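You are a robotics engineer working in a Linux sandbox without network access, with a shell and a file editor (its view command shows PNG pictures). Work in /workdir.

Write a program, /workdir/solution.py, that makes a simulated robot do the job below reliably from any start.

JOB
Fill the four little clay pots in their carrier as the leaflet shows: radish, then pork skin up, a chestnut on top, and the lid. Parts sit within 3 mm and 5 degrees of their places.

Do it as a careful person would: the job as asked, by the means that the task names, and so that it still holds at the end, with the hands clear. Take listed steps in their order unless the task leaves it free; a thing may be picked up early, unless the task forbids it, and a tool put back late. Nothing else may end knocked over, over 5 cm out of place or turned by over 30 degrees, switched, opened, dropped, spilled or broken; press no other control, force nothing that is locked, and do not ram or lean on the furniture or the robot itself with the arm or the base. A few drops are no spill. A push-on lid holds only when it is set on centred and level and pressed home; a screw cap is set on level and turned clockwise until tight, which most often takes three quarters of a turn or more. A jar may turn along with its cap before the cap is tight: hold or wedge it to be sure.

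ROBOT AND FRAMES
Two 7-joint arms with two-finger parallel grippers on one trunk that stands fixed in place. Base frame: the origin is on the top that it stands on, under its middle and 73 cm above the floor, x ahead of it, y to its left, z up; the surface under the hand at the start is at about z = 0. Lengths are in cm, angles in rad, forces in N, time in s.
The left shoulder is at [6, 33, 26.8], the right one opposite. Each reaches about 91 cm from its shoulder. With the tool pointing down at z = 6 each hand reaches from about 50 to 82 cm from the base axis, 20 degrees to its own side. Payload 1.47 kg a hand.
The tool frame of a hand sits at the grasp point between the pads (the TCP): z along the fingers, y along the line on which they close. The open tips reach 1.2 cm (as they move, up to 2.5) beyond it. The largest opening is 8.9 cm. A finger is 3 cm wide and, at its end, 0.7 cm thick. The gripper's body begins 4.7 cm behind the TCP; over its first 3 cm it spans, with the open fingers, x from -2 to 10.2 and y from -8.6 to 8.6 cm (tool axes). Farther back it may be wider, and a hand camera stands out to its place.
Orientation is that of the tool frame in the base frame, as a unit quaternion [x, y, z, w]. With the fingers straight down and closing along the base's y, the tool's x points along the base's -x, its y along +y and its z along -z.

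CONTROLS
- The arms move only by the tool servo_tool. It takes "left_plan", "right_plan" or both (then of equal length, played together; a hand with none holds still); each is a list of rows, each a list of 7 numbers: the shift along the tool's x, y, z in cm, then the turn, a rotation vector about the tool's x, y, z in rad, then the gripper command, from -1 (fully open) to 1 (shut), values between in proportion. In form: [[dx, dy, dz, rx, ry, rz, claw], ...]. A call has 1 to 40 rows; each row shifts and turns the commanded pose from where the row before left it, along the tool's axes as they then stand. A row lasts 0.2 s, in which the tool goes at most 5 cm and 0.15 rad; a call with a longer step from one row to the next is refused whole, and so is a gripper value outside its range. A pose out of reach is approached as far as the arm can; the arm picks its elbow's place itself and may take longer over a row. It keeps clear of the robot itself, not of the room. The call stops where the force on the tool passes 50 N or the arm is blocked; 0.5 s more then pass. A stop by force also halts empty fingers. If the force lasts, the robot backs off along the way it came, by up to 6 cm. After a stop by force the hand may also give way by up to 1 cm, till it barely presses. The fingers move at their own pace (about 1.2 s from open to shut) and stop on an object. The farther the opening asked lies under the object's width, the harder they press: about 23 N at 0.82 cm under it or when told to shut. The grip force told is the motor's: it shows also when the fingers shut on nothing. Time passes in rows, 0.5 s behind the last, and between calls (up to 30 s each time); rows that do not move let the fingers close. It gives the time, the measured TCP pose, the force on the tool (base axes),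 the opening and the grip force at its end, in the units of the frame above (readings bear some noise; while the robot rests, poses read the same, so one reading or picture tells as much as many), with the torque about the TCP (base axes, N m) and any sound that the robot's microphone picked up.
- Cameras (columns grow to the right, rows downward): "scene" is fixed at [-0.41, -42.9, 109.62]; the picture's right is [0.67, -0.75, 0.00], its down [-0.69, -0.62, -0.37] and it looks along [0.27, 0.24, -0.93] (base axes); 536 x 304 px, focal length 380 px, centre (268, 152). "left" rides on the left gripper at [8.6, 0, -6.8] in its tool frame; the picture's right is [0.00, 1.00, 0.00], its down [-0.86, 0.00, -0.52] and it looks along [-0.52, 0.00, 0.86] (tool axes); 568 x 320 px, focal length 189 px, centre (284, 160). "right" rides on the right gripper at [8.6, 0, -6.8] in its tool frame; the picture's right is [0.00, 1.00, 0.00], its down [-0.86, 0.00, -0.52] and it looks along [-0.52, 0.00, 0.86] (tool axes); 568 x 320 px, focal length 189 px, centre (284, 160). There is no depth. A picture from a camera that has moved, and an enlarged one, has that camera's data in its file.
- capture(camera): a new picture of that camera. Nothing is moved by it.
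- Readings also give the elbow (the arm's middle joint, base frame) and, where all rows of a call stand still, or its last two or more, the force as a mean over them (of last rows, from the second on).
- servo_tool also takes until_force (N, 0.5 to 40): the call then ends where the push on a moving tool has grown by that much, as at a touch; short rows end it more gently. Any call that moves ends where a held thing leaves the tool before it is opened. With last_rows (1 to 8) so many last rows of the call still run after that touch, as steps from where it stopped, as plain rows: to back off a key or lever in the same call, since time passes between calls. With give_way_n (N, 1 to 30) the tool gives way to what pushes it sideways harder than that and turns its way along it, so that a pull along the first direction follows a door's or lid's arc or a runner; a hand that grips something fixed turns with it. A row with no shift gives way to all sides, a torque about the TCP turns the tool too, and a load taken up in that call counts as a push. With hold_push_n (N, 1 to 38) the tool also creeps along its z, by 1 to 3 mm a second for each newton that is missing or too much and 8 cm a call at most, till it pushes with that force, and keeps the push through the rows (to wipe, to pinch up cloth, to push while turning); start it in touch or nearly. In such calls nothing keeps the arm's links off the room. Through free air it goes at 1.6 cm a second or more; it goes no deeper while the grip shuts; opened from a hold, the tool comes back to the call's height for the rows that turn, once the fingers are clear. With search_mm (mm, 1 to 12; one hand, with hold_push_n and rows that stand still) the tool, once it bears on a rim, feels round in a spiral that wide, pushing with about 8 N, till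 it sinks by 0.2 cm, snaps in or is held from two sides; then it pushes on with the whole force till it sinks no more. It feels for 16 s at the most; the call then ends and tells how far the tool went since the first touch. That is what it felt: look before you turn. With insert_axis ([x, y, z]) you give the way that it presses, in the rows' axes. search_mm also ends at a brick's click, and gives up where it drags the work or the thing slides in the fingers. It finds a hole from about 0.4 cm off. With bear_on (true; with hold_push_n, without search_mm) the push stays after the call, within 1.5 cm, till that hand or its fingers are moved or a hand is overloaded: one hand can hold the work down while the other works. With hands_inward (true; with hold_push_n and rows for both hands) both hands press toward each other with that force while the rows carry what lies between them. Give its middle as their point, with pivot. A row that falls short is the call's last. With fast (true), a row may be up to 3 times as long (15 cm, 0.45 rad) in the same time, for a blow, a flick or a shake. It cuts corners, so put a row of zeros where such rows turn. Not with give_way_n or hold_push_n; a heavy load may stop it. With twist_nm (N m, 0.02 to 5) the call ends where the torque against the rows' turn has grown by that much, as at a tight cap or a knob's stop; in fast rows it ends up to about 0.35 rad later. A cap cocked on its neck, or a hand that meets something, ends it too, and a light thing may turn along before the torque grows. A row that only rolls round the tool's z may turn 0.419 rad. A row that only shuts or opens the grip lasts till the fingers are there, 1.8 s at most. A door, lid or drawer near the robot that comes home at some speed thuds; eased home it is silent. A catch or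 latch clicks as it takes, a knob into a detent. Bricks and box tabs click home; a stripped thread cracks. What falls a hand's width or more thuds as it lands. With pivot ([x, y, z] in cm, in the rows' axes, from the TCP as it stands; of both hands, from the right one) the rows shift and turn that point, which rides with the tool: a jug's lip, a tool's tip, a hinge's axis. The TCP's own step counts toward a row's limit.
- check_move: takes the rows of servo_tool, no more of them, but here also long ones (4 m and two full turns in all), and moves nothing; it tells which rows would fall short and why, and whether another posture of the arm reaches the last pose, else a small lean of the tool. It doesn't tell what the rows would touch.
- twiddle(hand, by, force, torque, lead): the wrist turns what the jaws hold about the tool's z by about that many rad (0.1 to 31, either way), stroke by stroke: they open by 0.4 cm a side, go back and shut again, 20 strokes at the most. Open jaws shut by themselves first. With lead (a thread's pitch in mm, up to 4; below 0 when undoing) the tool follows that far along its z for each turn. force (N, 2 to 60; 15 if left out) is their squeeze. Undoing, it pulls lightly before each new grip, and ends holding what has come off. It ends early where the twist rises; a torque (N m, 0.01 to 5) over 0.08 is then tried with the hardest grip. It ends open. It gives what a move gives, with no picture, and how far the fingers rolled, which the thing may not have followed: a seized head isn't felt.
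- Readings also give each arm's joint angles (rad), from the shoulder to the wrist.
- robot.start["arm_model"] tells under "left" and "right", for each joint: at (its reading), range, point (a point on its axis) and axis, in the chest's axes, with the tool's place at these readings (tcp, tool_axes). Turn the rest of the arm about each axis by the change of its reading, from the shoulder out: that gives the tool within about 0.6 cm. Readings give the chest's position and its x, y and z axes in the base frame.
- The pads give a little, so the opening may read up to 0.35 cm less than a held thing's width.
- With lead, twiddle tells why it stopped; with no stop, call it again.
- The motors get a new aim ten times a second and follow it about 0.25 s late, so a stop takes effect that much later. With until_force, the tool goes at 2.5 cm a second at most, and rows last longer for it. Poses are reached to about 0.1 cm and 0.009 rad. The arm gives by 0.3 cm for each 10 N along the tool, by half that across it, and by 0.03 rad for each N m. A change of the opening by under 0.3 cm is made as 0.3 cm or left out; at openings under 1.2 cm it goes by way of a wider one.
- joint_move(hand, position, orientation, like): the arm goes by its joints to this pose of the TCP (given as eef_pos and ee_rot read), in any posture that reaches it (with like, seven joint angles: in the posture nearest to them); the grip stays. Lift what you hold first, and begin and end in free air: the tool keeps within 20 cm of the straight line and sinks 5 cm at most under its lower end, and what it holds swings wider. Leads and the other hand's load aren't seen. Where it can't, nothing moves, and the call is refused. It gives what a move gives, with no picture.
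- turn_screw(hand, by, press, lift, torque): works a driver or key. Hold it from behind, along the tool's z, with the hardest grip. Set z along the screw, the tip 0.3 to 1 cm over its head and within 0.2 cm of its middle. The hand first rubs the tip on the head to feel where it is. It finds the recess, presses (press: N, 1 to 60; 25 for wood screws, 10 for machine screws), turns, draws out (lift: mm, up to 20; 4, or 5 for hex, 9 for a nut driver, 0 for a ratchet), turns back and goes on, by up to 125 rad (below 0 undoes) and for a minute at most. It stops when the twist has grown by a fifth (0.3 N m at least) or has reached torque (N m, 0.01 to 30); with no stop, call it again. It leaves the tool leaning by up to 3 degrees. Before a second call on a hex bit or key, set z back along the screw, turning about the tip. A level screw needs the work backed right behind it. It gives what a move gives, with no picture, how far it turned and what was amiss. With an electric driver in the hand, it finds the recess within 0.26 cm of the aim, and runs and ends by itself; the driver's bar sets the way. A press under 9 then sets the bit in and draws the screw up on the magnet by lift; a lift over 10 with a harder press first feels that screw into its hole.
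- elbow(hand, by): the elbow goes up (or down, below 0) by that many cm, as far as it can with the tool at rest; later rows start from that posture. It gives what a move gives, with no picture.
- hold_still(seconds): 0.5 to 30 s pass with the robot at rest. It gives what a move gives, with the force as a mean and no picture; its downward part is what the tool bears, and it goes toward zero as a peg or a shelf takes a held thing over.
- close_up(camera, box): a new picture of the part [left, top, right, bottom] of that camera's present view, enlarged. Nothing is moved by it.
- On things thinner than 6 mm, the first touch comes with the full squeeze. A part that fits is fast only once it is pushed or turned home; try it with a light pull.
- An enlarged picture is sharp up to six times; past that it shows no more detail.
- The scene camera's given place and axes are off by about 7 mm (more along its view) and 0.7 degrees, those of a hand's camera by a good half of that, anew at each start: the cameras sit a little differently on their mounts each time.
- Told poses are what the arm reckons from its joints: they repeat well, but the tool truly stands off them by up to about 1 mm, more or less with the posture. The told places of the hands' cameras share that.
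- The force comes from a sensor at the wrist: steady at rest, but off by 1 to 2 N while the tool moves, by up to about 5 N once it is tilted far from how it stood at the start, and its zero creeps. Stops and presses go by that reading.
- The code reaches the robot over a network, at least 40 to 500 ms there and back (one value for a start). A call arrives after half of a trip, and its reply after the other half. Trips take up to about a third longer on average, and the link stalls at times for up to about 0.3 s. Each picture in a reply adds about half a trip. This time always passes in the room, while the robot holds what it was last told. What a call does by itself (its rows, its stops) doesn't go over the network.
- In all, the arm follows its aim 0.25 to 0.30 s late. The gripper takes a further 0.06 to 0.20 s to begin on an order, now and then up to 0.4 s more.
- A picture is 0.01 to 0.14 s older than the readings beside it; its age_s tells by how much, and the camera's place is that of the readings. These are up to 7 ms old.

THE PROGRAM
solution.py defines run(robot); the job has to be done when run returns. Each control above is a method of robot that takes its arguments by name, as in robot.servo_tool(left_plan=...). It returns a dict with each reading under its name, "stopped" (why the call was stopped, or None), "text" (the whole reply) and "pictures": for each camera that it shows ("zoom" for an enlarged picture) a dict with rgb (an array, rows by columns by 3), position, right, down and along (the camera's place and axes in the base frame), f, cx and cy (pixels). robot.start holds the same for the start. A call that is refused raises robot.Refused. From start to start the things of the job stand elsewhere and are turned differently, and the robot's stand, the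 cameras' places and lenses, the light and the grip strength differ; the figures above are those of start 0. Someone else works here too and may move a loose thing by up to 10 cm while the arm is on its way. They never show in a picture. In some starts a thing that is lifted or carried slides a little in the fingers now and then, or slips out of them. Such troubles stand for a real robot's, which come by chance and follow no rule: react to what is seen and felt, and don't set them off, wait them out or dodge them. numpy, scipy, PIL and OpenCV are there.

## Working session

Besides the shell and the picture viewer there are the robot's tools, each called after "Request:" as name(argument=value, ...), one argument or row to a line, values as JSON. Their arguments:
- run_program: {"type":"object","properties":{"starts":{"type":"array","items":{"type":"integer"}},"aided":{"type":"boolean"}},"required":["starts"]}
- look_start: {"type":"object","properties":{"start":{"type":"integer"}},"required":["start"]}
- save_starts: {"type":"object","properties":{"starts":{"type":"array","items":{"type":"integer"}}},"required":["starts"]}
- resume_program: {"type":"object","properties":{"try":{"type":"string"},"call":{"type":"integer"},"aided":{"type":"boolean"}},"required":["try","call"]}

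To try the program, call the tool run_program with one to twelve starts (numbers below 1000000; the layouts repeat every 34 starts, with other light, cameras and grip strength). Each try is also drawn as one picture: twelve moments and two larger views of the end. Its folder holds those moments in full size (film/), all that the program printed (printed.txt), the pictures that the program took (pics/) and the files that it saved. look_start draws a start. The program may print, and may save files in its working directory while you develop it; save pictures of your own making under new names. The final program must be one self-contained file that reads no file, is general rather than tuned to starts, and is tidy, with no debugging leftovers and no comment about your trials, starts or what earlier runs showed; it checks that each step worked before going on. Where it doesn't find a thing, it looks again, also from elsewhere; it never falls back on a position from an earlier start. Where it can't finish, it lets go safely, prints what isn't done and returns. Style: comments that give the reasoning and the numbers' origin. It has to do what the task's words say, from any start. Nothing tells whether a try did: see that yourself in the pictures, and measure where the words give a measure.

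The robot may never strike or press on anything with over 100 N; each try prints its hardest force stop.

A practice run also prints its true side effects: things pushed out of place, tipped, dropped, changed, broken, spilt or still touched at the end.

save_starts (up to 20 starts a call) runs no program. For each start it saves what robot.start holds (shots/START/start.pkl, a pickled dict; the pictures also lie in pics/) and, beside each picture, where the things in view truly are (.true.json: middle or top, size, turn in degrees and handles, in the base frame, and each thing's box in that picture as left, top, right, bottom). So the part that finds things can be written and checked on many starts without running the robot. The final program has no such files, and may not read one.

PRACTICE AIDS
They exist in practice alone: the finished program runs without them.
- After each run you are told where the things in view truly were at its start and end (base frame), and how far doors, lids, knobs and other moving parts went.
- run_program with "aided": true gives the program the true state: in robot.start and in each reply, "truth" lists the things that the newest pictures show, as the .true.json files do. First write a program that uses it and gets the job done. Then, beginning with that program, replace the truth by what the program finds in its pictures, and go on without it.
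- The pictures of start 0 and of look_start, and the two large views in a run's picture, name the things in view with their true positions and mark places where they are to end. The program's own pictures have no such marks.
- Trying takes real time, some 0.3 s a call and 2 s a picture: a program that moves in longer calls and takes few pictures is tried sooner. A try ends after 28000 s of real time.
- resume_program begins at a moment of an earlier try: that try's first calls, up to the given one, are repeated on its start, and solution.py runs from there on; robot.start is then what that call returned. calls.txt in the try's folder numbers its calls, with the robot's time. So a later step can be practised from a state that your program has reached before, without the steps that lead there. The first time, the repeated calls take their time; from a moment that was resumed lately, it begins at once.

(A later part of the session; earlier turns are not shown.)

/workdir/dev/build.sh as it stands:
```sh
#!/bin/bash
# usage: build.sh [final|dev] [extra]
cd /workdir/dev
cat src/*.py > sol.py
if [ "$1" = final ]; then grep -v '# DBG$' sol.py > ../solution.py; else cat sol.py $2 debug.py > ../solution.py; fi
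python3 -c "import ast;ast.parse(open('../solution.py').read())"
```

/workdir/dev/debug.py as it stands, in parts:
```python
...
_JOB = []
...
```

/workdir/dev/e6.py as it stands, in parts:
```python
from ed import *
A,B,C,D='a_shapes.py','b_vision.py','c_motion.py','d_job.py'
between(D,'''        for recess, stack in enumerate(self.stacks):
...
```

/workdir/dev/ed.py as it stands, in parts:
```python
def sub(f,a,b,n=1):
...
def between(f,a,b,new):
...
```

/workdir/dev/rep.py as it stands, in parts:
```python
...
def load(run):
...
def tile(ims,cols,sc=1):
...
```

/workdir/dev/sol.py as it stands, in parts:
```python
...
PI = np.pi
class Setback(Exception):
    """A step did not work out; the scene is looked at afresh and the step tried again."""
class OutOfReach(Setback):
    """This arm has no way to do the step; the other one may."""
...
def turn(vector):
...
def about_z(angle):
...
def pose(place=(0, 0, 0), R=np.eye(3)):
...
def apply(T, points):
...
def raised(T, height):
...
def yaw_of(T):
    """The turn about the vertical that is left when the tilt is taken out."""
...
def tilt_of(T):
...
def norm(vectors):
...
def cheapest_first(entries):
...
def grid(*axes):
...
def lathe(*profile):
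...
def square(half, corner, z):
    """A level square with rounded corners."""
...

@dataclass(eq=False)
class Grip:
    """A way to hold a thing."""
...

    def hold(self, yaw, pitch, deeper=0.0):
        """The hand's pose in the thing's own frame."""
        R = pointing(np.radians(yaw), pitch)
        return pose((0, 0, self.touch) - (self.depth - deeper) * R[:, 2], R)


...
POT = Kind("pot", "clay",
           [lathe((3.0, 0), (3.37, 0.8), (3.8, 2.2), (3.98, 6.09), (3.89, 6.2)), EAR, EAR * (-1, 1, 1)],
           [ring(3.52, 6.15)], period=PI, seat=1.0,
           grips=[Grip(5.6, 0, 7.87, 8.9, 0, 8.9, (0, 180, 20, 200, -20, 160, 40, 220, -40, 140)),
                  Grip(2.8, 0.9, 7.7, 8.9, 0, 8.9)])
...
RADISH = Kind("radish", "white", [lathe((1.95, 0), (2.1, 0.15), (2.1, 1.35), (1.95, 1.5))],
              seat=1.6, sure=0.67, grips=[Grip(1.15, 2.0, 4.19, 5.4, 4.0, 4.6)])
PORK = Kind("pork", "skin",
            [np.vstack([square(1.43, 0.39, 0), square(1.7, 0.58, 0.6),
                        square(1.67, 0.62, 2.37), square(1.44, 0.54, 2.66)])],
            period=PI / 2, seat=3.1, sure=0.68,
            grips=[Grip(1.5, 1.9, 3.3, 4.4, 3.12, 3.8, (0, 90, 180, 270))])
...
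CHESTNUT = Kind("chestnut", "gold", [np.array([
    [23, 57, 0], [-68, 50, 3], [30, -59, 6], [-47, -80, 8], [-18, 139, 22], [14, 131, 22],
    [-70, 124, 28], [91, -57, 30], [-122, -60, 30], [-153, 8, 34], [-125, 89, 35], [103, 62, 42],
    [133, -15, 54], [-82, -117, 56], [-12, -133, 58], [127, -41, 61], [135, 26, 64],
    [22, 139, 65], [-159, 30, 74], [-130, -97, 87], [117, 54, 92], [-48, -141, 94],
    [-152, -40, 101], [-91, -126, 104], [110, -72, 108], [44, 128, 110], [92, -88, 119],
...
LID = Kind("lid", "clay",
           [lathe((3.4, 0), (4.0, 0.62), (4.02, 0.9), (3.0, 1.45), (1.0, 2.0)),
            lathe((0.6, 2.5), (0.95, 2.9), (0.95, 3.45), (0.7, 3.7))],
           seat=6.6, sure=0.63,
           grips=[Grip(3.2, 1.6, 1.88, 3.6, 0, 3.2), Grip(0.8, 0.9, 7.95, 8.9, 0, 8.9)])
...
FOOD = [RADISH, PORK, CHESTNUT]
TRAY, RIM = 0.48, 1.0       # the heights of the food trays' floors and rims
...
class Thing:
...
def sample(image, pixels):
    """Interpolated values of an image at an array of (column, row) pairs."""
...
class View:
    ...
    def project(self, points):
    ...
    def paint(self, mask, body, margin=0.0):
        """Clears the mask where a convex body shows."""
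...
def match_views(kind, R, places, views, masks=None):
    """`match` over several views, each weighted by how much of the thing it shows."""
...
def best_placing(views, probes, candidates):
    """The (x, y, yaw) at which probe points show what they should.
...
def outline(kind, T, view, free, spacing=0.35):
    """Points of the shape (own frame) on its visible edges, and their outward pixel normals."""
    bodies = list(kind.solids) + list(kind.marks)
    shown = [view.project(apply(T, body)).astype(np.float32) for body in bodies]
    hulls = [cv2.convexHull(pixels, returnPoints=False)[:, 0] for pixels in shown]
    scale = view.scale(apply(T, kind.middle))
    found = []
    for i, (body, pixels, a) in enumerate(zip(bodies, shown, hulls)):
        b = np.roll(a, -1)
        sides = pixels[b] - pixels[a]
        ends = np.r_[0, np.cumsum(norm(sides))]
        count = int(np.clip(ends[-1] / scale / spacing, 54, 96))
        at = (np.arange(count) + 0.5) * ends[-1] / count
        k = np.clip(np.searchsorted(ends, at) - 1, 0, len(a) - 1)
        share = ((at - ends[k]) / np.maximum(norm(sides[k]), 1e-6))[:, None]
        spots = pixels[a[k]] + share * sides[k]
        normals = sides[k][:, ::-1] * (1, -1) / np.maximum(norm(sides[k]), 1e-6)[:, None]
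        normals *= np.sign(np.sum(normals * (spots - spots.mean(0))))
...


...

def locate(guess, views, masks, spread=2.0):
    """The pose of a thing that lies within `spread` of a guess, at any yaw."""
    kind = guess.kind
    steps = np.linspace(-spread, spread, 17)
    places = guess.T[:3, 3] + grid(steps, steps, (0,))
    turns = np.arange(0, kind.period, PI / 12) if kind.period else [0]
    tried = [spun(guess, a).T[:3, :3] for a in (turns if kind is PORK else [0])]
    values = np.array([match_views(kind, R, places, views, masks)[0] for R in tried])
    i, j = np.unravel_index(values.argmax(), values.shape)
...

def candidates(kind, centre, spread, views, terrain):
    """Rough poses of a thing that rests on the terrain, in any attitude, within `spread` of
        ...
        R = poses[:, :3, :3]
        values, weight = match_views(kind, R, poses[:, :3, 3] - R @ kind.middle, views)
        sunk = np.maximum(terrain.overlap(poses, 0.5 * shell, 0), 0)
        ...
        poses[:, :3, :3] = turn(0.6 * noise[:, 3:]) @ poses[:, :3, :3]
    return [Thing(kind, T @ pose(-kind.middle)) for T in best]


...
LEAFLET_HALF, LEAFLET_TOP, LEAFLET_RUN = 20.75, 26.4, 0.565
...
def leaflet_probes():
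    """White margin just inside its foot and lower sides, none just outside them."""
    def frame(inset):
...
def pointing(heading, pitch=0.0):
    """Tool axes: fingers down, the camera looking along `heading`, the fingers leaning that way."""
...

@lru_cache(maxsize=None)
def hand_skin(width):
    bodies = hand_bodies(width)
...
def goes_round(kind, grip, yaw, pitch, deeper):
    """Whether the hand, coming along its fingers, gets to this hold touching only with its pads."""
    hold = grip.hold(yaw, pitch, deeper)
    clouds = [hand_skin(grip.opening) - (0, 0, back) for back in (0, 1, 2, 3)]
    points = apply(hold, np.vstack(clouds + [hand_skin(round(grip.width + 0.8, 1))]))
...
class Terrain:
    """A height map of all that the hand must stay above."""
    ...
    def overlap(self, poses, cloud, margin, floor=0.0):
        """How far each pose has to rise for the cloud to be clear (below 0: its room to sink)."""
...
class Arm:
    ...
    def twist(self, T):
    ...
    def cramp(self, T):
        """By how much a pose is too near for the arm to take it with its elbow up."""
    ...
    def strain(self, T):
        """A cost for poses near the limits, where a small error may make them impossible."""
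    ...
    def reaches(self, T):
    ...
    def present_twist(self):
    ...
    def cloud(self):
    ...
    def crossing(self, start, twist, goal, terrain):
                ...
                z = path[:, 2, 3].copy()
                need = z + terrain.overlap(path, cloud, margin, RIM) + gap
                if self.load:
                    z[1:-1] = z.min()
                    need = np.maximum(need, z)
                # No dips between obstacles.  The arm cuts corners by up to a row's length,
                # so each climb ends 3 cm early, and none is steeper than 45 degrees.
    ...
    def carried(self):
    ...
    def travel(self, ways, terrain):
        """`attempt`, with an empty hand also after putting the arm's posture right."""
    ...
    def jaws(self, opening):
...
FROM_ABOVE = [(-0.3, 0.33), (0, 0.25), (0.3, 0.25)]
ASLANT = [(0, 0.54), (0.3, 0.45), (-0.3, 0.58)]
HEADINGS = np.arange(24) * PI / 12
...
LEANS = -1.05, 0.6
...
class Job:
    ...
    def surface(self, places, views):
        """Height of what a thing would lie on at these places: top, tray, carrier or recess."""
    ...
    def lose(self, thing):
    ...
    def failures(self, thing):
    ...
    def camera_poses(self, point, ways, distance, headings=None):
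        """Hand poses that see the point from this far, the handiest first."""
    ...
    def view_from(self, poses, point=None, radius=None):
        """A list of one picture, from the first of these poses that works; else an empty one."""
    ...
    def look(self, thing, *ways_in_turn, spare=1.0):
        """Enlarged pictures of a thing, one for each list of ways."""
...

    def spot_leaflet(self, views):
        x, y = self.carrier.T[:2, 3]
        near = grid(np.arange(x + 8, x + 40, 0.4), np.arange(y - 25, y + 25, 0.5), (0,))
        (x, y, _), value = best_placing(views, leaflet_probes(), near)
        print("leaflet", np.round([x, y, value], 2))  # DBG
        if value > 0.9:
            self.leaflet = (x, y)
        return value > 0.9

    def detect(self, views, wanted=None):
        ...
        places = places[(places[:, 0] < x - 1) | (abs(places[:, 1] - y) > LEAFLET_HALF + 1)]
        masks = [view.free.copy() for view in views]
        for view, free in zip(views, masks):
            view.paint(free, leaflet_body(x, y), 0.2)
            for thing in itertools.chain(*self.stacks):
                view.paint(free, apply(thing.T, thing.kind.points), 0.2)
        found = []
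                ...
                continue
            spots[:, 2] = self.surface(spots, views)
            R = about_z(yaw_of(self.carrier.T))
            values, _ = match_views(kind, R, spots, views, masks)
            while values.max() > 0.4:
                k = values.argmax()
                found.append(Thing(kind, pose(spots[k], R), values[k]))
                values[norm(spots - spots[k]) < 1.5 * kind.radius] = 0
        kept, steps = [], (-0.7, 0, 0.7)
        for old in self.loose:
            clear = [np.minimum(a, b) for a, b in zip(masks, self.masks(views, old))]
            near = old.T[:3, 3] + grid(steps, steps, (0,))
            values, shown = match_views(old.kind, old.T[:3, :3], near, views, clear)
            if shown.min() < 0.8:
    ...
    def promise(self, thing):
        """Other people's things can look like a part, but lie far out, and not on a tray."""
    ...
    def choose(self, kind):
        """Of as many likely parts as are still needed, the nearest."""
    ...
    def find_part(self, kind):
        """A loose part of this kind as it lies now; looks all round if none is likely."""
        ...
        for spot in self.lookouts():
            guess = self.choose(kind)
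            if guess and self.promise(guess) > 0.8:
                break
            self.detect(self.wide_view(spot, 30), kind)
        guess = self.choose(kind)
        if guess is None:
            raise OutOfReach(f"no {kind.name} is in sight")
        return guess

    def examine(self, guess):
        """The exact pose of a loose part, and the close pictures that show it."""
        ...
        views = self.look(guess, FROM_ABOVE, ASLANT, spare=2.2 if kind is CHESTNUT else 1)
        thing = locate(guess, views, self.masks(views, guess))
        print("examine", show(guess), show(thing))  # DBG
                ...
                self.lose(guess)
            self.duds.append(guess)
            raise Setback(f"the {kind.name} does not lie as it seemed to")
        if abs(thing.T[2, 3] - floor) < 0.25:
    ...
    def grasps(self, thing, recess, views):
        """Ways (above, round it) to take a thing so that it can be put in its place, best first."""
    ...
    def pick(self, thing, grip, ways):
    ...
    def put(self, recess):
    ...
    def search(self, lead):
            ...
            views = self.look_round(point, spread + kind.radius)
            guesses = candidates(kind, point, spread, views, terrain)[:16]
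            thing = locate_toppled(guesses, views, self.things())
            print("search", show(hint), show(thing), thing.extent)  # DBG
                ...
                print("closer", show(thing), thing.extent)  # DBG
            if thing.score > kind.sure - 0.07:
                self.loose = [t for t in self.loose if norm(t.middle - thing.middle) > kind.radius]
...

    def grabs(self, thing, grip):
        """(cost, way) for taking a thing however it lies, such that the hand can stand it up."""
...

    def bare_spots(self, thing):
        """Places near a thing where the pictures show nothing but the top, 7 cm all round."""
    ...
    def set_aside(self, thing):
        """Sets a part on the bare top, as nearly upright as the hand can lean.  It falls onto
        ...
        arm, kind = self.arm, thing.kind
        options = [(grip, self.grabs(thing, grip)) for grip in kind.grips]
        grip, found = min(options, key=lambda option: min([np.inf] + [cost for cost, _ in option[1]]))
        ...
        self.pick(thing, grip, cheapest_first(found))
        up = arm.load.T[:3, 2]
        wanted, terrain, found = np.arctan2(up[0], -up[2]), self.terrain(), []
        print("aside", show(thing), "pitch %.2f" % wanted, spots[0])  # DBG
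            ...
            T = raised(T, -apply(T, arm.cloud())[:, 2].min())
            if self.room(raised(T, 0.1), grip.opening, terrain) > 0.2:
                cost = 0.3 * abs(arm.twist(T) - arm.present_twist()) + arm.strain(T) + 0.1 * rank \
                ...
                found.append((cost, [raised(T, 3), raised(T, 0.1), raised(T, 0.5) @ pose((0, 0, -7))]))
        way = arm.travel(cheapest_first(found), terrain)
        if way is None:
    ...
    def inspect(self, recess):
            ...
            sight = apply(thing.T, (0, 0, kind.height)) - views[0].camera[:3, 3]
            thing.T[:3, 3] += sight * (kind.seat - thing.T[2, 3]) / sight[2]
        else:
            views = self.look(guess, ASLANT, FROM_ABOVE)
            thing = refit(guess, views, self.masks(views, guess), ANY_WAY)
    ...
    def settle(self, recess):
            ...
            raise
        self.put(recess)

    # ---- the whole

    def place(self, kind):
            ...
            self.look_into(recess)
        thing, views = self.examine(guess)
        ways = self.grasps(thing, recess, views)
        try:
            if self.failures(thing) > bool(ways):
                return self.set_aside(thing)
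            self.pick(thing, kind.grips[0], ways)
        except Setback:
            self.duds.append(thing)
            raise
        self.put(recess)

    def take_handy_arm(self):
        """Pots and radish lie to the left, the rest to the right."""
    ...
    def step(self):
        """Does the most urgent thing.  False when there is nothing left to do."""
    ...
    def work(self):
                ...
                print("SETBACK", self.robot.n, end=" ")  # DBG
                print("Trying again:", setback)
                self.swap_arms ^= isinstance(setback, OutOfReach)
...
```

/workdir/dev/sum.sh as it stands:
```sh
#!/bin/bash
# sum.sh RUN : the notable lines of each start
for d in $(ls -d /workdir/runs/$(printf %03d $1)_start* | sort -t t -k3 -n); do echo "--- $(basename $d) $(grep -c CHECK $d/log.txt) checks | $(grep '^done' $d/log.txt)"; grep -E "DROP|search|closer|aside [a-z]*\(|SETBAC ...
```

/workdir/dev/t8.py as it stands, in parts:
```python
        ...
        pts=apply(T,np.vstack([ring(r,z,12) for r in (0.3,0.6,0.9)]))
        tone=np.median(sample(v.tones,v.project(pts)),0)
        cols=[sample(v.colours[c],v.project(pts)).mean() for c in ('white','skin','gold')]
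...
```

```bash
cd /workdir/dev; cat > e7.py <<'E'
from ed import *
A,B,C,D='a_shapes.py','b_vision.py','c_motion.py','d_job.py'
sub(A,'''square(1.43, 0.39, 0), square(1.7, 0.58, 0.6),
                        square(1.67, 0.62, 2.37), square(1.44, 0.54, 2.66)''','''square(1.28, 0.25, 0), square(1.66, 0.52, 0.5),
                        square(1.66, 0.59, 2.35), square(1.33, 0.4, 2.59)''')
sub(A,'seat=3.1, sure=0.68','seat=3.1, sure=0.63')
between(A,'    def hold(self, yaw','@dataclass(eq=False)\nclass Kind','''    def hold(self, yaw, pitch, aside=0.0, deeper=0.0):
        """The hand's pose in the thing's own frame."""
        return pose((0, 0, self.touch), pointing(np.radians(yaw), pitch)) \\
            @ pose((aside, 0, deeper - self.depth))


''')
between(C,'@lru_cache(maxsize=None)\ndef goes_round','    clouds =','''def goes_round(kind, grip, hold):
    """Whether the hand, coming along its fingers, gets to this hold touching only with its pads."""
''')
sub(C,'''                need = z + terrain.overlap(path, cloud, margin, RIM) + gap
''','''                need = z + terrain.overlap(path, cloud, margin, RIM) + gap
                # A hand that is within the margin of something tall has only to get away from it.
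                leaving = np.cumprod(need > Terrain.TALL / 2).astype(bool) & (along < 4)
                need[leaving] = z[leaving]
''')
sub(B,'def candidates(kind, centre, spread, views, terrain):','def candidates(kind, centre, spread, views, masks, terrain):')
sub(B,'poses[:, :3, 3] - R @ kind.middle, views)','poses[:, :3, 3] - R @ kind.middle, views, masks)')
sub(B,'''    return [Thing(kind, T @ pose(-kind.middle)) for T in best]
''','''    found = []
    for T in best:
        if sum(norm(t.middle - T[:3, 3]) < kind.radius for t in found) < 7:
            found.append(Thing(kind, T @ pose(-kind.middle)))
    return found[:18]
''')
sub(B,'''def locate(guess''','''def looks_red(thing, view):
    """Whether a thing's top is red, where it does not glint.  The pot's floor, radish, pork and
    chestnut are red (0.28 or more) and not red (0.17 or less) by turns."""
    top = lathe(*[(radius, thing.kind.height) for radius in (0.4, 0.7, 1.0)])
    return np.percentile(sample(view.tones, view.project(apply(thing.T, top)))[:, 0], 70) > 0.225


def locate(guess''')
sub(D,'''            thing.T[:3, 3] += sight * (kind.seat - thing.T[2, 3]) / sight[2]
''','''            thing.T[:3, 3] += sight * (kind.seat - thing.T[2, 3]) / sight[2]
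            thing.score *= looks_red(thing, views[0]) == (kind is PORK)     # or it is what lies below
''')
between(D,'    def spot_leaflet','        near = grid(np.arange(x + 8','''    def spot_leaflet(self, views):
        """From above the fingers hide its ends, so it is also looked at from the front."""
        x, y = self.carrier.T[:2, 3]
        for aside in (-8, 8):
            poses = self.camera_poses(np.array([x + 20, y + aside, 0]), [(0.5, 0.25), (0.3, 0.3)], 42,
                                      (0.1, -0.2, 0.4))
            views = views + self.view_from(poses)
''')
between(D,'            spots[:, 2] = self.surface(spots, views)','        kept, steps','''            spots[:, 2] = self.surface(spots, views)
            attitudes = [about_z(yaw_of(self.carrier.T))]
            if kind is wanted and any(m.kind is kind for m in self.mishaps):    # it may be on its side
                attitudes += [about_z(k * PI / 4) @ turn((PI / 2, 0, 0)) for k in range(4)]
            for rank, R in enumerate(attitudes):
                origins = spots - R @ kind.middle * (1, 1, 0) - (0, 0, (kind.points @ R[2]).min())
                values = match_views(kind, R, origins, views, masks)[0] - 0.1 * bool(rank)
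                while values.max() > 0.4:
                    k = values.argmax()
                    found.append(Thing(kind, pose(origins[k], R), values[k]))
                    values[norm(spots - spots[k]) < 1.5 * kind.radius] = 0
''')
sub(D,'''        guess = self.choose(kind)
        if guess is None:
            raise OutOfReach''','''        guess = self.choose(kind)
        if guess is None or self.promise(guess) < 0.8:
            for mishap in self.mishaps[::-1]:
                if mishap.kind is kind and self.failures(mishap) < 2:
                    self.duds.append(mishap)
                    self.leads.append(mishap)
                    raise Setback(f"a {kind.name} is still lost")
        if guess is None:
            raise OutOfReach''')
between(D,'''        kind = guess.kind
        views = self.look(guess, FROM_ABOVE, ASLANT, spare=2.2''','        thing = locate(','''        kind = guess.kind
        if tilt_of(guess.T) > 0.12:
            self.lose(guess)
            raise Setback(f"the {kind.name} does not stand upright")
        views = self.look(guess, FROM_ABOVE, ASLANT, spare=2.2 if kind is CHESTNUT else 1)
''')
sub(D,'''            self.duds.append(guess)
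            raise Setback(f"the {kind.name} does not lie''','''            raise Setback(f"the {kind.name} does not lie''')
between(D,'''        thing, views = self.examine(guess)
        ways =''','        self.put(recess)\n\n    def take_handy','''        try:
            thing, views = self.examine(guess)
            ways = self.grasps(thing, recess, views)
            if self.failures(thing) > bool(ways):
                return self.set_aside(thing)
            self.pick(thing, kind.grips[0], ways)
        except Setback:
            self.duds.append(guess)
            raise
''')
sub(D,'''            guesses = candidates(kind, point, spread, views, terrain)[:16]
''','''            masks = [view.free.copy() for view in views]
            for (view, free), other in itertools.product(zip(views, masks), self.loose):
                view.paint(free, apply(other.T, other.kind.points), 0.4)
            guesses = candidates(kind, point, spread, views, masks, terrain)
''')
sub(D,'if thing.score > kind.sure - 0.07:','if thing.score > kind.sure - 0.08:')
between(D,'    def grabs(self','    def bare_spots','''    def grabs(self, thing):
        """A grip and its ways to take a thing however it lies, such that it can be stood up."""
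        arm, kind, terrain, found = self.arm, thing.kind, self.terrain([thing]), []
        chance = np.random.default_rng(len(self.duds))      # after a failure, another way comes first
        for grip in kind.grips:
            # Near the top, leaning pads only reach a thing with their lower part.
            for yaw, pitch, aside, deeper in itertools.product(
                    grip.yaws, np.radians(range(-180, 180, 10)), (0, 0.8, -0.8), (0, 0.7)):
                hold = grip.hold(yaw, pitch, aside, deeper)
                T = thing.T @ hold
                if T[2, 2] > -0.45 or abs(T[2, 1]) > 0.6 or not self.room(T, grip.opening, terrain):
                    continue
                room = min(self.room(T @ pose((0, 0, -back)), grip.opening, terrain) for back in (0, 3, 7))
                if room:
                    tilt_left = abs(pitch - np.clip(pitch, *LEANS))
                    cost = 4 * tilt_left + 0.5 * abs(pitch) + np.arccos(-T[2, 2]) + 2 * abs(T[2, 1]) \\
                        + abs(aside) - deeper + 0.3 / room + arm.strain(T)
                    found.append((cost + chance.random() * self.failures(thing), (grip, hold)))
        sound = (entry for entry in cheapest_first(found) if goes_round(kind, *entry))
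        sound = list(itertools.islice(sound, 40))
        if not sound:
            raise OutOfReach(f"the fingers find no room round the {kind.name}")
        best = sound[0][0]
        return best, [[thing.T @ hold @ pose((0, 0, -7)), thing.T @ hold]
                      for grip, hold in sound if grip is best]

''')
between(D,'        options = [(grip, self.grabs','        up = arm.load','''        grip, ways = self.grabs(thing)
        spots = self.bare_spots(thing)
        self.pick(thing, grip, ways)
''')
sub(D,'np.arctan2(up[0], -up[2])','np.arctan2(-up[0], -up[2])')
between(D,'            if self.room(raised(T, 0.1), grip.opening, terrain) > 0.2:','        way = arm.travel(cheapest_first(found), terrain)','''            way = [raised(T, 3), raised(T, 0.1), raised(T, 0.5) @ pose((0, 0, -7))]
            if all(self.room(stop, grip.opening, terrain) > 0.2 for stop in way):
                cost = 0.3 * abs(arm.twist(T) - arm.present_twist()) + arm.strain(way[2]) \\
                    + 0.1 * rank + 8 * (1 - share) * abs(wanted)
                found.append((cost, way))
''')
E
PYTHONPATH=. python3 e7.py && cat src/*.py > sol.py; sed -i 's/tone=np.median(sample(v.tones,v.project(pts)),0)/tone=np.percentile(sample(v.tones,v.project(apply(T,lathe((.4,z),(.7,z),(1.,z))))),70,axis=0)/' t8.py; python3 t8.py | cut -c1-24
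```

```text
radish 160
[[ 0.06  0.34 -0.75 -0.3
 [ 0.07  0.37 -0.51  0.1
 [ 0.08  0.4  -0.32  0.2
 [ 0.09  0.5  -0.06  0.4
 [ 0.12  0.58  0.15  0.5
 [ 0.15  0.63  0.23  0.6
 [ 0.31  0.64  0.3   0.7
pork 71
[[ 0.29  0.07 -0.67 -0.0
 [ 0.33  0.17 -0.56  0.0
 [ 0.38  0.31 -0.45  0.1
 [ 0.54  0.46 -0.24  0.2
 [ 0.66  0.6   0.    0.5
 [ 0.68  0.65  0.13  0.7
 [ 0.81  0.66  0.18  0.7
chestnut 74
[[-0.13 -0.31 -0.14  0.5
 [-0.11 -0.3  -0.11  0.5
 [-0.09 -0.25 -0.04  0.5
 [-0.06 -0.2   0.1   0.6
 [-0.05 -0.14  0.27  0.7
 [-0.04 -0.1   0.51  0.8
 [-0.04 -0.07  0.63  0.8
pot 8
[[ 0.29  0.28 -1.13 -0.6
 [ 0.29  0.29 -1.12 -0.6
 [ 0.3   0.29 -1.1  -0.5
 [ 0.33  0.36 -0.83 -0.3
 [ 0.37  0.42 -0.65 -0.2
 [ 0.37  0.46 -0.64 -0.2
 [ 0.37  0.48 -0.63 -0.2
```

```bash
cd /workdir/dev; cat > topple.py <<'E'


# dev only: topple parts on purpose, then let the recovery run
def _truth(job, kind, near):
    name = dict(pot='little clay pot', radish='radish round', pork='braised pork square', chestnut='glazed chestnut', lid='little clay lid')[kind.name]
    T = [x for x in (job.robot.last.get('truth') or []) if x['name'] == name]
    x = min(T, key=lambda x: norm(np.array(x['centre'])[:2] - near[:2]), default=None)
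    return x and (x['centre'], x['yaw'], x['tilt'])
def _work(self):
    while self.leaflet is None or any(a.saw_carrier is None for a in self.arms.values()):
        try: self.step()
        except Setback as e: print('SETBACK', e)
    rng = np.random.default_rng(int(self.carrier.T[0, 3] * 100))
    for kind, pitch, lean in _TESTS:
        self.kind = kind; self.swap_arms = False; self.leads = []; self.duds = []; self.mishaps = []
        try:
            self.take_handy_arm(); arm = self.arm
            thing, views = self.examine(self.find_part(kind)); grip = kind.grips[0]; terrain = self.terrain([thing])
            spots = self.bare_spots(thing)
            ways = [thing.T @ grip.hold(y, pitch, 0, -0.3 * (kind in FOOD and pitch > 0)) for y in grip.yaws]
            ways = [[raised(T, 6), T] for T in ways if self.room(T, grip.opening, terrain)]
            ways.sort(key=lambda w: abs(arm.twist(w[0]) - PI))
            self.pick(thing, grip, ways); ways = []; terrain = self.terrain()
            for spot in spots[::3]:
                for h in HEADINGS[::2]:
                    R = pointing(h, -lean); T = pose(spot - R @ arm.load.middle, R)
                    T = raised(T, terrain.overlap(T, arm.cloud(), 0.8, RIM) + 0.3)
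                    if arm.reaches(T) and not arm.cramp(T) and T[2, 3] < 12: ways.append([T])
            ways.sort(key=lambda w: w[0][2, 3] + 0.3 * abs(arm.twist(w[0]) - arm.present_twist()))
            if not arm.travel(ways, terrain): print('no drop way')
            print('DROP', kind.name, pitch, lean, self.robot.n, np.round(arm.carried().middle, 1))
            arm.jaws(grip.opening)
        except Setback as e: print('SETBACK', self.robot.n, e)
        for i in range(9):
            if not (self.arm.lost or self.arm.load or self.leads): break
            try: self.step()
            except (Setback, self.robot.Refused) as e:
                print('SETBACK', self.robot.n, e); self.swap_arms ^= isinstance(e, OutOfReach)
        print('closer END', self.robot.n, len(self.leads))
        self.loose = [t for t in self.loose if not (t.kind is kind and tilt_of(t.T) > 0.12)]
Job.work = _work
_lt = locate_toppled
def locate_toppled(guesses, views, others):
    t = _lt(guesses, views, others)
    if len(guesses) < 6: print('closer truth', _truth(_JOB[0], t.kind, t.middle), np.round(t.middle, 1))
    return t
E
cat topple.py > _x.py; cat >> _x.py <<'E'
_TESTS = [(POT,0,1.25),(RADISH,0,1.35),(PORK,0,1.15),(PORK,0.5,1.4),(CHESTNUT,0.3,1.35),(CHESTNUT,0,1.2),(LID,0.55,1.35)]
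E
./build.sh dev _x.py
```

```text
(no output)
```

Request:
run_program(
  starts=[30,16,31],
  aided=true,
)

```text
start 30: the program ran to its end; ended at 438 s after 296 calls; force stops 0; side effects: none; picture: runs/036_start30/film.png
truly, at the start (base frame, cm): bamboo carrier middle [28.5, -4.4, 1.0], turned -94.0 degrees; little clay pot middle [23.8, 14.1, 3.1], turned -20.0 degrees; radish round middle [48.0, 28.3, 1.3], turned -90.0 degrees; braised pork square middle [48.4, -5.7, 1.8], turned -89.0 degrees; glazed chestnut middle [20.3, -51.0, 1.4], turned -76.0 degrees; little clay lid middle [23.2, -30.6, 1.9], turned -59.0 degrees; radish round middle [48.0, 21.1, 1.3], turned -90.0 degrees; braised pork square middle [48.1, -12.3, 1.8], turned -99.0 degrees; glazed chestnut middle [26.1, -49.6, 1.4], turned -26.0 degrees; little clay lid middle [57.7, -40.2, 1.9], turned -83.0 degrees; little clay pot middle [36.9, 13.3, 3.1], turned 0.0 degrees; radish round middle [48.0, 13.9, 1.3], turned -90.0 degrees; braised pork square middle [47.8, -18.9, 1.8], turned -91.0 degrees; glazed chestnut middle [31.9, -48.1, 1.4], turned 24.0 degrees; little clay lid middle [35.7, -22.2, 1.9], turned -86.0 degrees; little clay pot middle [36.8, 27.1, 3.1], turned 106.0 degrees
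truly, at the end (base frame, cm): bamboo carrier middle [28.5, -4.4, 1.0], turned -94.0 degrees; little clay pot middle [13.4, -21.4, 3.1], turned -89.0 degrees; radish round middle [48.0, 28.3, 1.3], turned -90.0 degrees; braised pork square middle [48.4, -5.7, 1.8], turned -89.0 degrees; glazed chestnut middle [20.3, -51.0, 1.4], turned -76.0 degrees; little clay lid middle [23.2, -30.6, 1.9], turned -59.0 degrees; radish round middle [48.0, 21.1, 1.3], turned -90.0 degrees; braised pork square middle [48.1, -12.3, 1.8], turned -99.0 degrees; glazed chestnut middle [26.1, -49.6, 1.4], turned -26.0 degrees; little clay lid middle [57.7, -40.2, 1.9], turned -83.0 degrees; little clay pot middle [36.9, 13.3, 3.1], turned 0.0 degrees; radish round middle [48.0, 13.9, 1.3], turned -90.0 degrees; braised pork square middle [47.8, -18.9, 1.8], turned -91.0 degrees; glazed chestnut middle [31.9, -48.1, 1.4], turned 24.0 degrees; little clay lid middle [35.7, -22.2, 1.9], turned -86.0 degrees; radish round middle [48.0, 6.7, 1.3], turned -90.0 degrees
done [0, 0, 0, 0] time 438.2 | real 375 s

start 16: the program ran to its end; ended at 398 s after 289 calls; force stops 0; side effects: none; picture: runs/036_start16/film.png
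truly, at the start (base frame, cm): bamboo carrier middle [31.0, -21.1, 1.0], turned -90.0 degrees; little clay pot middle [15.0, -2.3, 3.1], turned -31.0 degrees; radish round middle [48.0, 13.3, 1.3], turned -90.0 degrees; braised pork square middle [49.1, -19.3, 1.8], turned -86.0 degrees; glazed chestnut middle [31.7, -60.6, 1.4], turned -102.0 degrees; little clay lid middle [22.2, -40.9, 1.9], turned -130.0 degrees; little clay pot middle [8.3, 11.0, 3.1], turned 85.0 degrees; radish round middle [48.0, 6.1, 1.3], turned -90.0 degrees; braised pork square middle [49.1, -25.9, 1.8], turned -96.0 degrees; glazed chestnut middle [37.5, -61.9, 1.4], turned -52.0 degrees; little clay lid middle [20.2, -54.0, 1.9], turned -2.0 degrees; little clay pot middle [32.4, -0.8, 3.1], turned -4.0 degrees; radish round middle [48.0, -1.1, 1.3], turned -90.0 degrees; braised pork square middle [49.2, -32.5, 1.8], turned -88.0 degrees; glazed chestnut middle [43.3, -63.0, 1.4], turned -2.0 degrees; little clay lid middle [34.3, -37.9, 1.9], turned -90.0 degrees
truly, at the end (base frame, cm): bamboo carrier middle [31.0, -21.1, 1.0], turned -90.0 degrees; little clay pot middle [15.0, -2.3, 3.1], turned -31.0 degrees; braised pork square middle [49.1, -19.3, 1.8], turned -86.0 degrees; glazed chestnut middle [31.7, -60.6, 1.4], turned -102.0 degrees; little clay lid middle [22.2, -40.9, 1.9], turned -130.0 degrees; little clay pot middle [8.3, 11.0, 3.1], turned 85.0 degrees; braised pork square middle [49.1, -25.9, 1.8], turned -96.0 degrees; glazed chestnut middle [37.5, -61.9, 1.4], turned -52.0 degrees; little clay lid middle [20.2, -54.0, 1.9], turned -2.0 degrees; radish round middle [48.0, -1.1, 1.3], turned -90.0 degrees; braised pork square middle [49.2, -32.5, 1.8],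 turned -88.0 degrees; glazed chestnut middle [43.3, -63.0, 1.4], turned -2.0 degrees; little clay lid middle [34.3, -37.9, 1.9], turned -90.0 degrees; little clay pot middle [25.7, 13.5, 3.1], turned -10.0 degrees; radish round middle [48.0, -8.3, 1.3], turned -90.0 degrees; braised pork square middle [49.3, -39.1, 1.8], turned -93.0 degrees
done [0, 0, 0, 0] time 397.9 | real 348 s

start 31: the program ran to its end; ended at 463 s after 337 calls; force stops 0; side effects: none; picture: runs/036_start31/film.png
truly, at the start (base frame, cm): bamboo carrier middle [30.5, -19.7, 1.0], turned -89.0 degrees; radish round middle [48.0, 13.3, 1.3], turned -90.0 degrees; braised pork square middle [48.3, -19.3, 1.8], turned -86.0 degrees; glazed chestnut middle [19.4, -64.9, 1.4], turned -80.0 degrees; little clay lid middle [21.4, -38.3, 1.9], turned -82.0 degrees; little clay pot middle [13.8, 16.2, 3.1], turned 19.0 degrees; radish round middle [48.0, 6.1, 1.3], turned -90.0 degrees; braised pork square middle [48.4, -25.9, 1.8], turned -96.0 degrees; glazed chestnut middle [25.2, -63.9, 1.4], turned -30.0 degrees; little clay lid middle [32.9, -51.1, 1.9], turned -97.0 degrees; little clay pot middle [36.6, -1.0, 3.1], turned 7.0 degrees; radish round middle [48.0, -1.1, 1.3], turned -90.0 degrees; braised pork square middle [48.4, -32.5, 1.8], turned -88.0 degrees; glazed chestnut middle [31.1, -62.7, 1.4], turned 20.0 degrees; little clay lid middle [36.1, -38.7, 1.9], turned -93.0 degrees; little clay pot middle [37.4, 13.7, 3.1], turned 7.0 degrees
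truly, at the end (base frame, cm): bamboo carrier middle [30.5, -19.7, 1.0], turned -89.0 degrees; little clay pot middle [18.8, -1.7, 3.1], turned 20.0 degrees; radish round middle [48.0, 13.3, 1.3], turned -90.0 degrees; braised pork square middle [48.3, -19.3, 1.8], turned -86.0 degrees; glazed chestnut middle [19.4, -64.9, 1.4], turned -80.0 degrees; little clay lid middle [21.4, -38.3, 1.9], turned -82.0 degrees; little clay pot middle [13.8, 16.2, 3.1], turned 19.0 degrees; radish round middle [48.0, 6.1, 1.3], turned -90.0 degrees; braised pork square middle [48.4, -25.9, 1.8], turned -96.0 degrees; glazed chestnut middle [25.2, -63.9, 1.4], turned -30.0 degrees; little clay lid middle [32.9, -51.1, 1.9], turned -97.0 degrees; little clay pot middle [26.8, 6.7, 3.1], turned -50.0 degrees; radish round middle [48.0, -1.1, 1.3], turned -90.0 degrees; braised pork square middle [48.4, -32.5, 1.8], turned -88.0 degrees; glazed chestnut middle [31.1, -62.7, 1.4], turned 20.0 degrees; little clay lid middle [36.1, -38.7, 1.9], turned -93.0 degrees
done [0, 0, 0, 0] time 463.3 | real 413 s
```

```bash
cd /workdir/dev; grep -h "^leaflet" ../runs/036*/log.txt; ./sum.sh 36 70 | grep -v "^slip at\|slipped out" | sed 's/Trying again: //' | cut -c1-110
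```

```text
leaflet [ 54.4  -12.17   1.8 ]
leaflet [54.12  3.39  1.16]
leaflet [ 52.02 -31.04   1.82]
--- 036_start16 1 checks | done [0, 0, 0, 0] time 397.9
DROP pot 0 1.25 102 [38.  11.   5.3]
search pot(25.50,13.83,0.00|-90 t0 s0.82) pot(25.69,13.61,0.08|-10 t0 s0.83) 731
closer truth ([38.8, 10.8, 4.2], 0.0, 54) [25.7 13.6  3.2]
closer pot(25.68,13.60,0.08|-10 t0 s0.83) 1114
closer END 127 0
SETBACK 154 no radish is in sight
closer END 154 0
SETBACK 187 no pork is in sight
closer END 187 0
SETBACK 211 no pork is in sight
closer END 211 0
SETBACK 235 no chestnut is in sight
closer END 235 0
SETBACK 259 no chestnut is in sight
closer END 259 0
SETBACK 283 no lid is in sight
closer END 283 0
Not done: 4 of the 4 places still lack their pot.
Not done: 4 of the 4 places still lack their radish.
Not done: 4 of the 4 places still lack their pork.
Not done: 4 of the 4 places still lack their chestnut.
Not done: 4 of the 4 places still lack their lid.
--- 036_start30 0 checks | done [0, 0, 0, 0] time 438.2
DROP pot 0 1.25 103 [ 15.9 -22.4   5.5]
search pot(16.00,-26.11,0.00|-94 t0 s0.72) pot(12.67,-21.00,7.08|-17 t164 s0.41) 258
search pot(15.81,-25.35,4.49|-70 t71 s0.86) pot(13.44,-21.42,0.06|88 t1 s0.70) 766
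closer truth ([13.4, -21.4, 3.1], -89.0, 0) [ 13.4 -21.4   3.2]
closer pot(13.42,-21.41,0.07|92 t0 s0.75) 1131
closer END 135 0
SETBACK 160 no radish is in sight
closer END 160 0
SETBACK 192 no pork is in sight
closer END 192 0
SETBACK 217 no pork is in sight
closer END 217 0
SETBACK 241 no chestnut is in sight
closer END 241 0
SETBACK 265 no chestnut is in sight
closer END 265 0
SETBACK 290 no lid is in sight
closer END 290 0
Not done: 4 of the 4 places still lack their pot.
Not done: 4 of the 4 places still lack their radish.
Not done: 4 of the 4 places still lack their pork.
Not done: 4 of the 4 places still lack their chestnut.
Not done: 4 of the 4 places still lack their lid.
--- 036_start31 52 checks | done [0, 0, 0, 0] time 463.3
DROP pot 0 1.25 103 [26.  12.3  5.2]
search pot(26.50,6.96,0.00|-89 t0 s0.82) pot(26.74,6.67,0.06|130 t0 s0.79) 551
closer truth ([26.8, 6.7, 3.1], -50.0, 0) [26.7  6.7  3.2]
closer pot(26.74,6.65,0.06|130 t1 s0.79) 913
closer END 139 0
SETBACK 203 no radish is in sight
closer END 203 0
SETBACK 234 no pork is in sight
closer END 234 0
SETBACK 259 no pork is in sight
closer END 259 0
SETBACK 283 no chestnut is in sight
closer END 283 0
SETBACK 307 no chestnut is in sight
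closer END 307 0
SETBACK 331 no lid is in sight
closer END 331 0
Not done: 4 of the 4 places still lack their pot.
Not done: 4 of the 4 places still lack their radish.
Not done: 4 of the 4 places still lack their pork.
Not done: 4 of the 4 places still lack their chestnut.
Not done: 4 of the 4 places still lack their lid.
```

```bash
cd /workdir/dev; grep -n "CHECK" ../runs/036_start31/log.txt | cut -c1-220 | awk 'NR%8==1'; head -8 ../runs/036_start30/log.txt; python3 - <<'E'
from rep import *
ims=[]
for r in ('36.30','36.16','36.31'):
    L=load(r)
    for l in L[:3]:
        v=view(l); im=v.rgb[...,::-1].copy(); x,y=L[5]['leaflet']
        for pts,_,w in leaflet_probes():
            for u in v.project(pts+(x,y,0)): cv2.circle(im,(int(u[0]),int(u[1])),1,(0,255,0) if w>0 else (0,0,255),-1)
        ims.append(im)
tile(ims,3,0.85)
E
```

```text
26:   CHECK 119 left hand would fall short: row 8, 9, 10 (row 8: the arm would meet the robot's body; short by 0.1 cm and 0.262 rad; another posture of the arm reaches the last pose)
34:   CHECK 127 left hand would fall short: row 6, 7, 8, 9, 10 (row 6: the arm would meet the robot's body; short by 0.2 cm and 0.384 rad; another posture of the arm reaches the last pose)
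47:   CHECK 156 left hand would fall short: row 6, 7, 8, 9 (row 6: joint 6 at its end (1 is at the shoulder); short by 2.1 cm and 0.035 rad; another posture of the arm reaches the last pose)
56:   CHECK 167 left hand would fall short: row 3, 4, 5, 6, 7, 8, 9, 10 (row 3: the arm is stretched; short by 2.2 cm and 0.157 rad; no clear posture reaches the last pose from here; it does with the tool turned by [-0.2
64:   CHECK 175 left hand would fall short: row 2, 3, 4, 5, 6, 7, 8, 9, 10 (row 2: the arm is stretched; short by 2.1 cm and 0.157 rad; another posture of the arm reaches the last pose)
72:   CHECK 183 left hand would fall short: row 2, 3, 4, 5, 6, 7, 8, 9, 10, 11, 12, 13, 14, 15, 16, 17, 18 (row 2: the arm is stretched; short by 0.5 cm and 0.035 rad; no clear posture reaches the last pose from here; it
82:   CHECK 194 left hand would fall short: row 9, 10 (row 9: the arm would meet the other arm; short by 1.2 cm and 0.017 rad; no clear posture reaches the last pose from here; it does with the tool turned by [-0.227, 0.
aside right -1.2 [ 0.5 -0.8 -1.2  1.8 -0.7  1.7 -1.6]
   now [-1.1 -0.1 -0.1  1.8 -0.   1.4 -2.1]
aside right -2.2 [-1.6 -0.1 -0.6  1.8 -0.1  1.4 -2.1]
   now [-2.1 -0.1 -0.1  1.8 -0.   1.4 -2.1]
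carrier [ 28.1   -4.1  -92.86   1.68]
leaflet [54.12  3.39  1.16]
mount left [ 0.061   0.2821  0.7466  0.0041 -0.0113  0.0014] [28.45 -4.43] -93.59592351569502 0.9817030260380014
aside left 1.2 [-0.3 -0.1 -0.8  1.8 -0.1  1.4 -2. ]
```

View /workdir/dev/img/t.png

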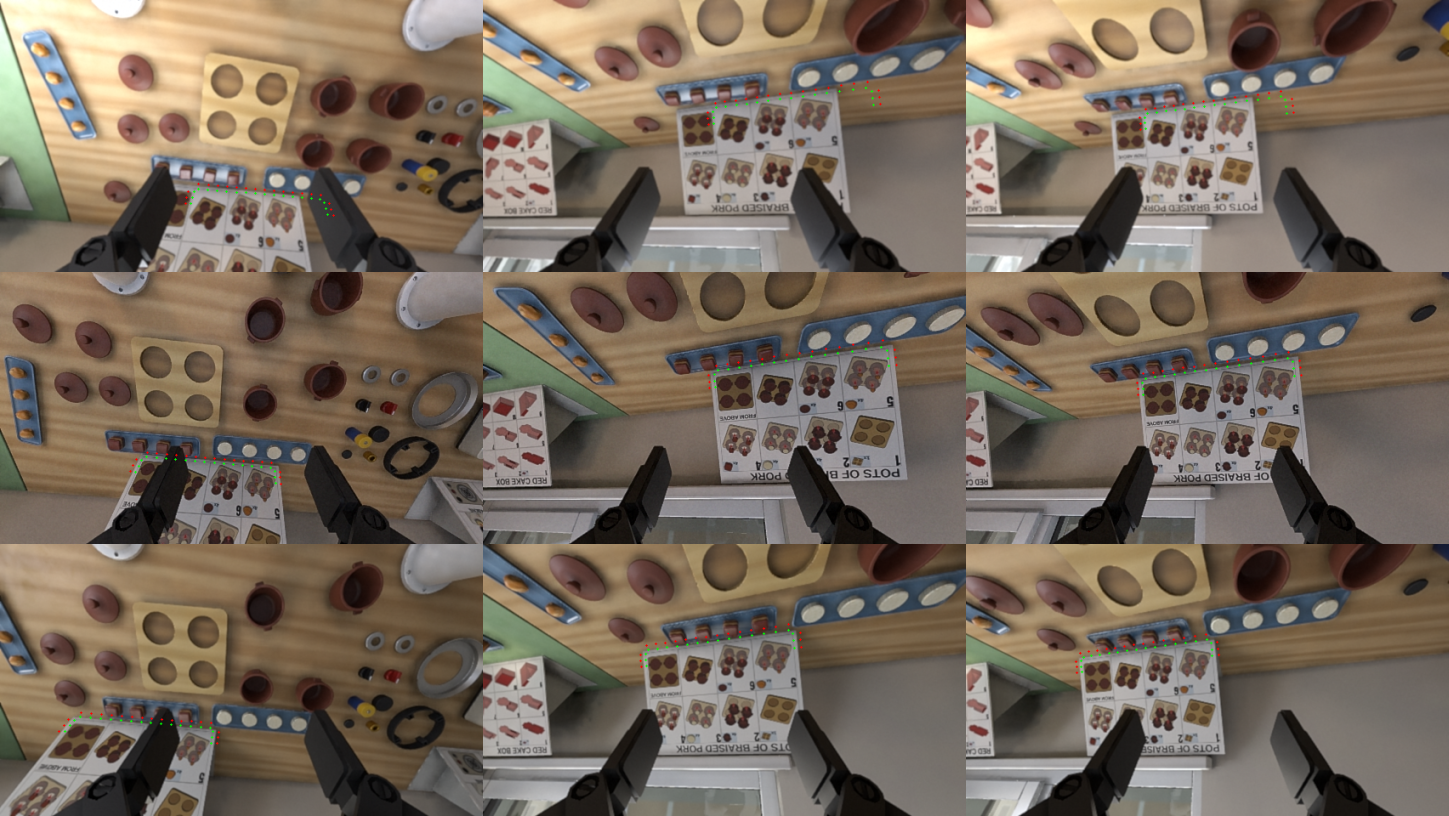

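```bash
cd /workdir/dev; cat > t10.py <<'E'
from rep import *
np.set_printoptions(precision=2,suppress=True,linewidth=200)
def probes2():
    paper=lambda v:v.colours['white']
    def face(ys,zs):
        p=grid((0,),ys,zs); p[:,0]=LEAFLET_RUN*p[:,2]; return p
    low=np.array([1.5,3,4.5]); H=LEAFLET_HALF
    return [(face(np.linspace(-20,20,21),(0.6,1.0)),paper,1),(grid((-0.9,-1.6),np.linspace(-19,19,14),(0,)),paper,-1),
            (face((-H+.5,-H+1,H-1,H-.5),np.arange(1,24,2)),paper,1),(face((-H-.9,-H-2,-H-4,H+.9,H+2,H+4),low),paper,-1),
            (face(np.linspace(-20,20,15),np.arange(1,24,3)),paper,1)]
ims=[]
for r in ('36.30','36.16','36.31'):
    L=load(r); vs=[view(l) for l in L[:3]]
    for pr in (leaflet_probes(),probes2()):
        out=[]
        for y in np.arange(-36,12,2.):
            out.append(best_placing(vs,pr,grid(np.arange(48,58,.4),(y,y+.5,y+1,y+1.5),(0,)))[1])
        print(r,np.array(out), best_placing(vs,pr,grid(np.arange(40,68,.4),np.arange(-40,15,.5),(0,))))
    ims+=[cv2.cvtColor((v.colours['white']*255).astype('u1'),cv2.COLOR_GRAY2BGR) for v in vs]
tile(ims[:6],3,0.8)
E
python3 t10.py
```

```text
36.30 [0.36 0.15 0.14 0.25 0.36 0.66 0.6  0.55 0.47 0.5  0.88 0.86 0.65 0.66 1.06 1.02 0.74 0.72 0.73 1.13 0.99 0.5  0.73 0.68] (array([54. ,  3.5,  0. ]), np.float64(1.1299558926851323))
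36.30 [0.58 0.5  0.6  0.82 1.19 1.26 1.18 1.15 1.09 1.47 1.58 1.57 1.49 1.6  2.06 2.02 1.45 1.53 1.6  1.88 1.74 1.23 1.27 1.4 ] (array([53.2, -6.5,  0. ]), np.float64(2.0572393808702776))
36.16 [0.32 0.38 0.74 0.7  0.72 0.68 0.68 0.94 1.02 0.95 0.91 1.56 1.7  0.86 0.82 0.72 0.98 1.01 0.42 0.71 0.64 0.73 0.65 0.73] (array([ 54.4, -12. ,   0. ]), np.float64(1.6970233073011476))
36.16 [1.04 1.33 1.45 1.38 1.38 1.35 1.6  1.72 1.62 1.62 1.73 2.42 2.4  1.92 1.79 1.78 1.9  1.9  1.44 1.43 1.51 1.52 1.56 1.34] (array([ 54.4, -12.5,   0. ]), np.float64(2.4225335806641635))
36.31 [0.96 1.22 1.8  0.86 0.82 0.77 0.74 1.03 0.6  0.52 0.54 0.59 0.59 0.36 0.21 0.49 0.32 0.28 0.25 0.24 0.44 0.36 0.39 0.22] (array([ 52.4, -31.5,   0. ]), np.float64(1.8040568707925588))
36.31 [1.8  2.32 2.66 2.01 1.7  1.78 1.78 1.88 1.67 1.34 1.31 1.32 1.33 1.11 1.08 1.12 1.26 1.25 1.01 0.99 1.03 1.12 1.13 0.99] (array([ 52.4, -31.5,   0. ]), np.float64(2.6578523345132408))
```

View /workdir/dev/img/t.png

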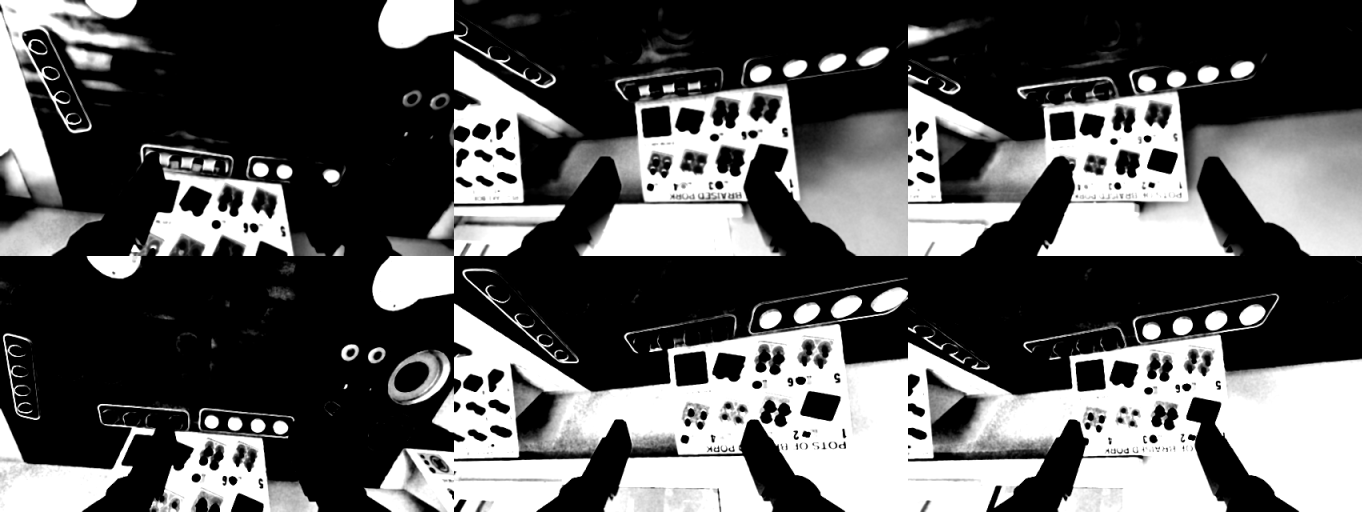

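```bash
cd /workdir/dev; python3 - <<'E'
from rep import *
ims=[]
for r,(x,y) in (('36.30',(53.2,-6.5)),('36.16',(54.4,-12.3)),('36.31',(52.4,-31.5))):
    L=load(r); v=view(L[1])
    ys=np.arange(25,-25,-0.11); zs=np.arange(29,-2,-0.1)
    P=np.stack(np.broadcast_arrays(x+LEAFLET_RUN*zs[:,None],y+ys[None],zs[:,None]),-1)
    im=sample(v.rgb[...,::-1].copy(),v.project(P))
    for a in range(-20,21,5): cv2.line(im,(int((25-a)/.11),0),(int((25-a)/.11),310),(0,255,0),1)
    for a in range(0,26,5): cv2.line(im,(0,int((29-a)/.1)),(460,int((29-a)/.1)),(0,255,0),1)
    ims.append(im)
tile(ims,3,1)
E
```

```text
(no output)
```

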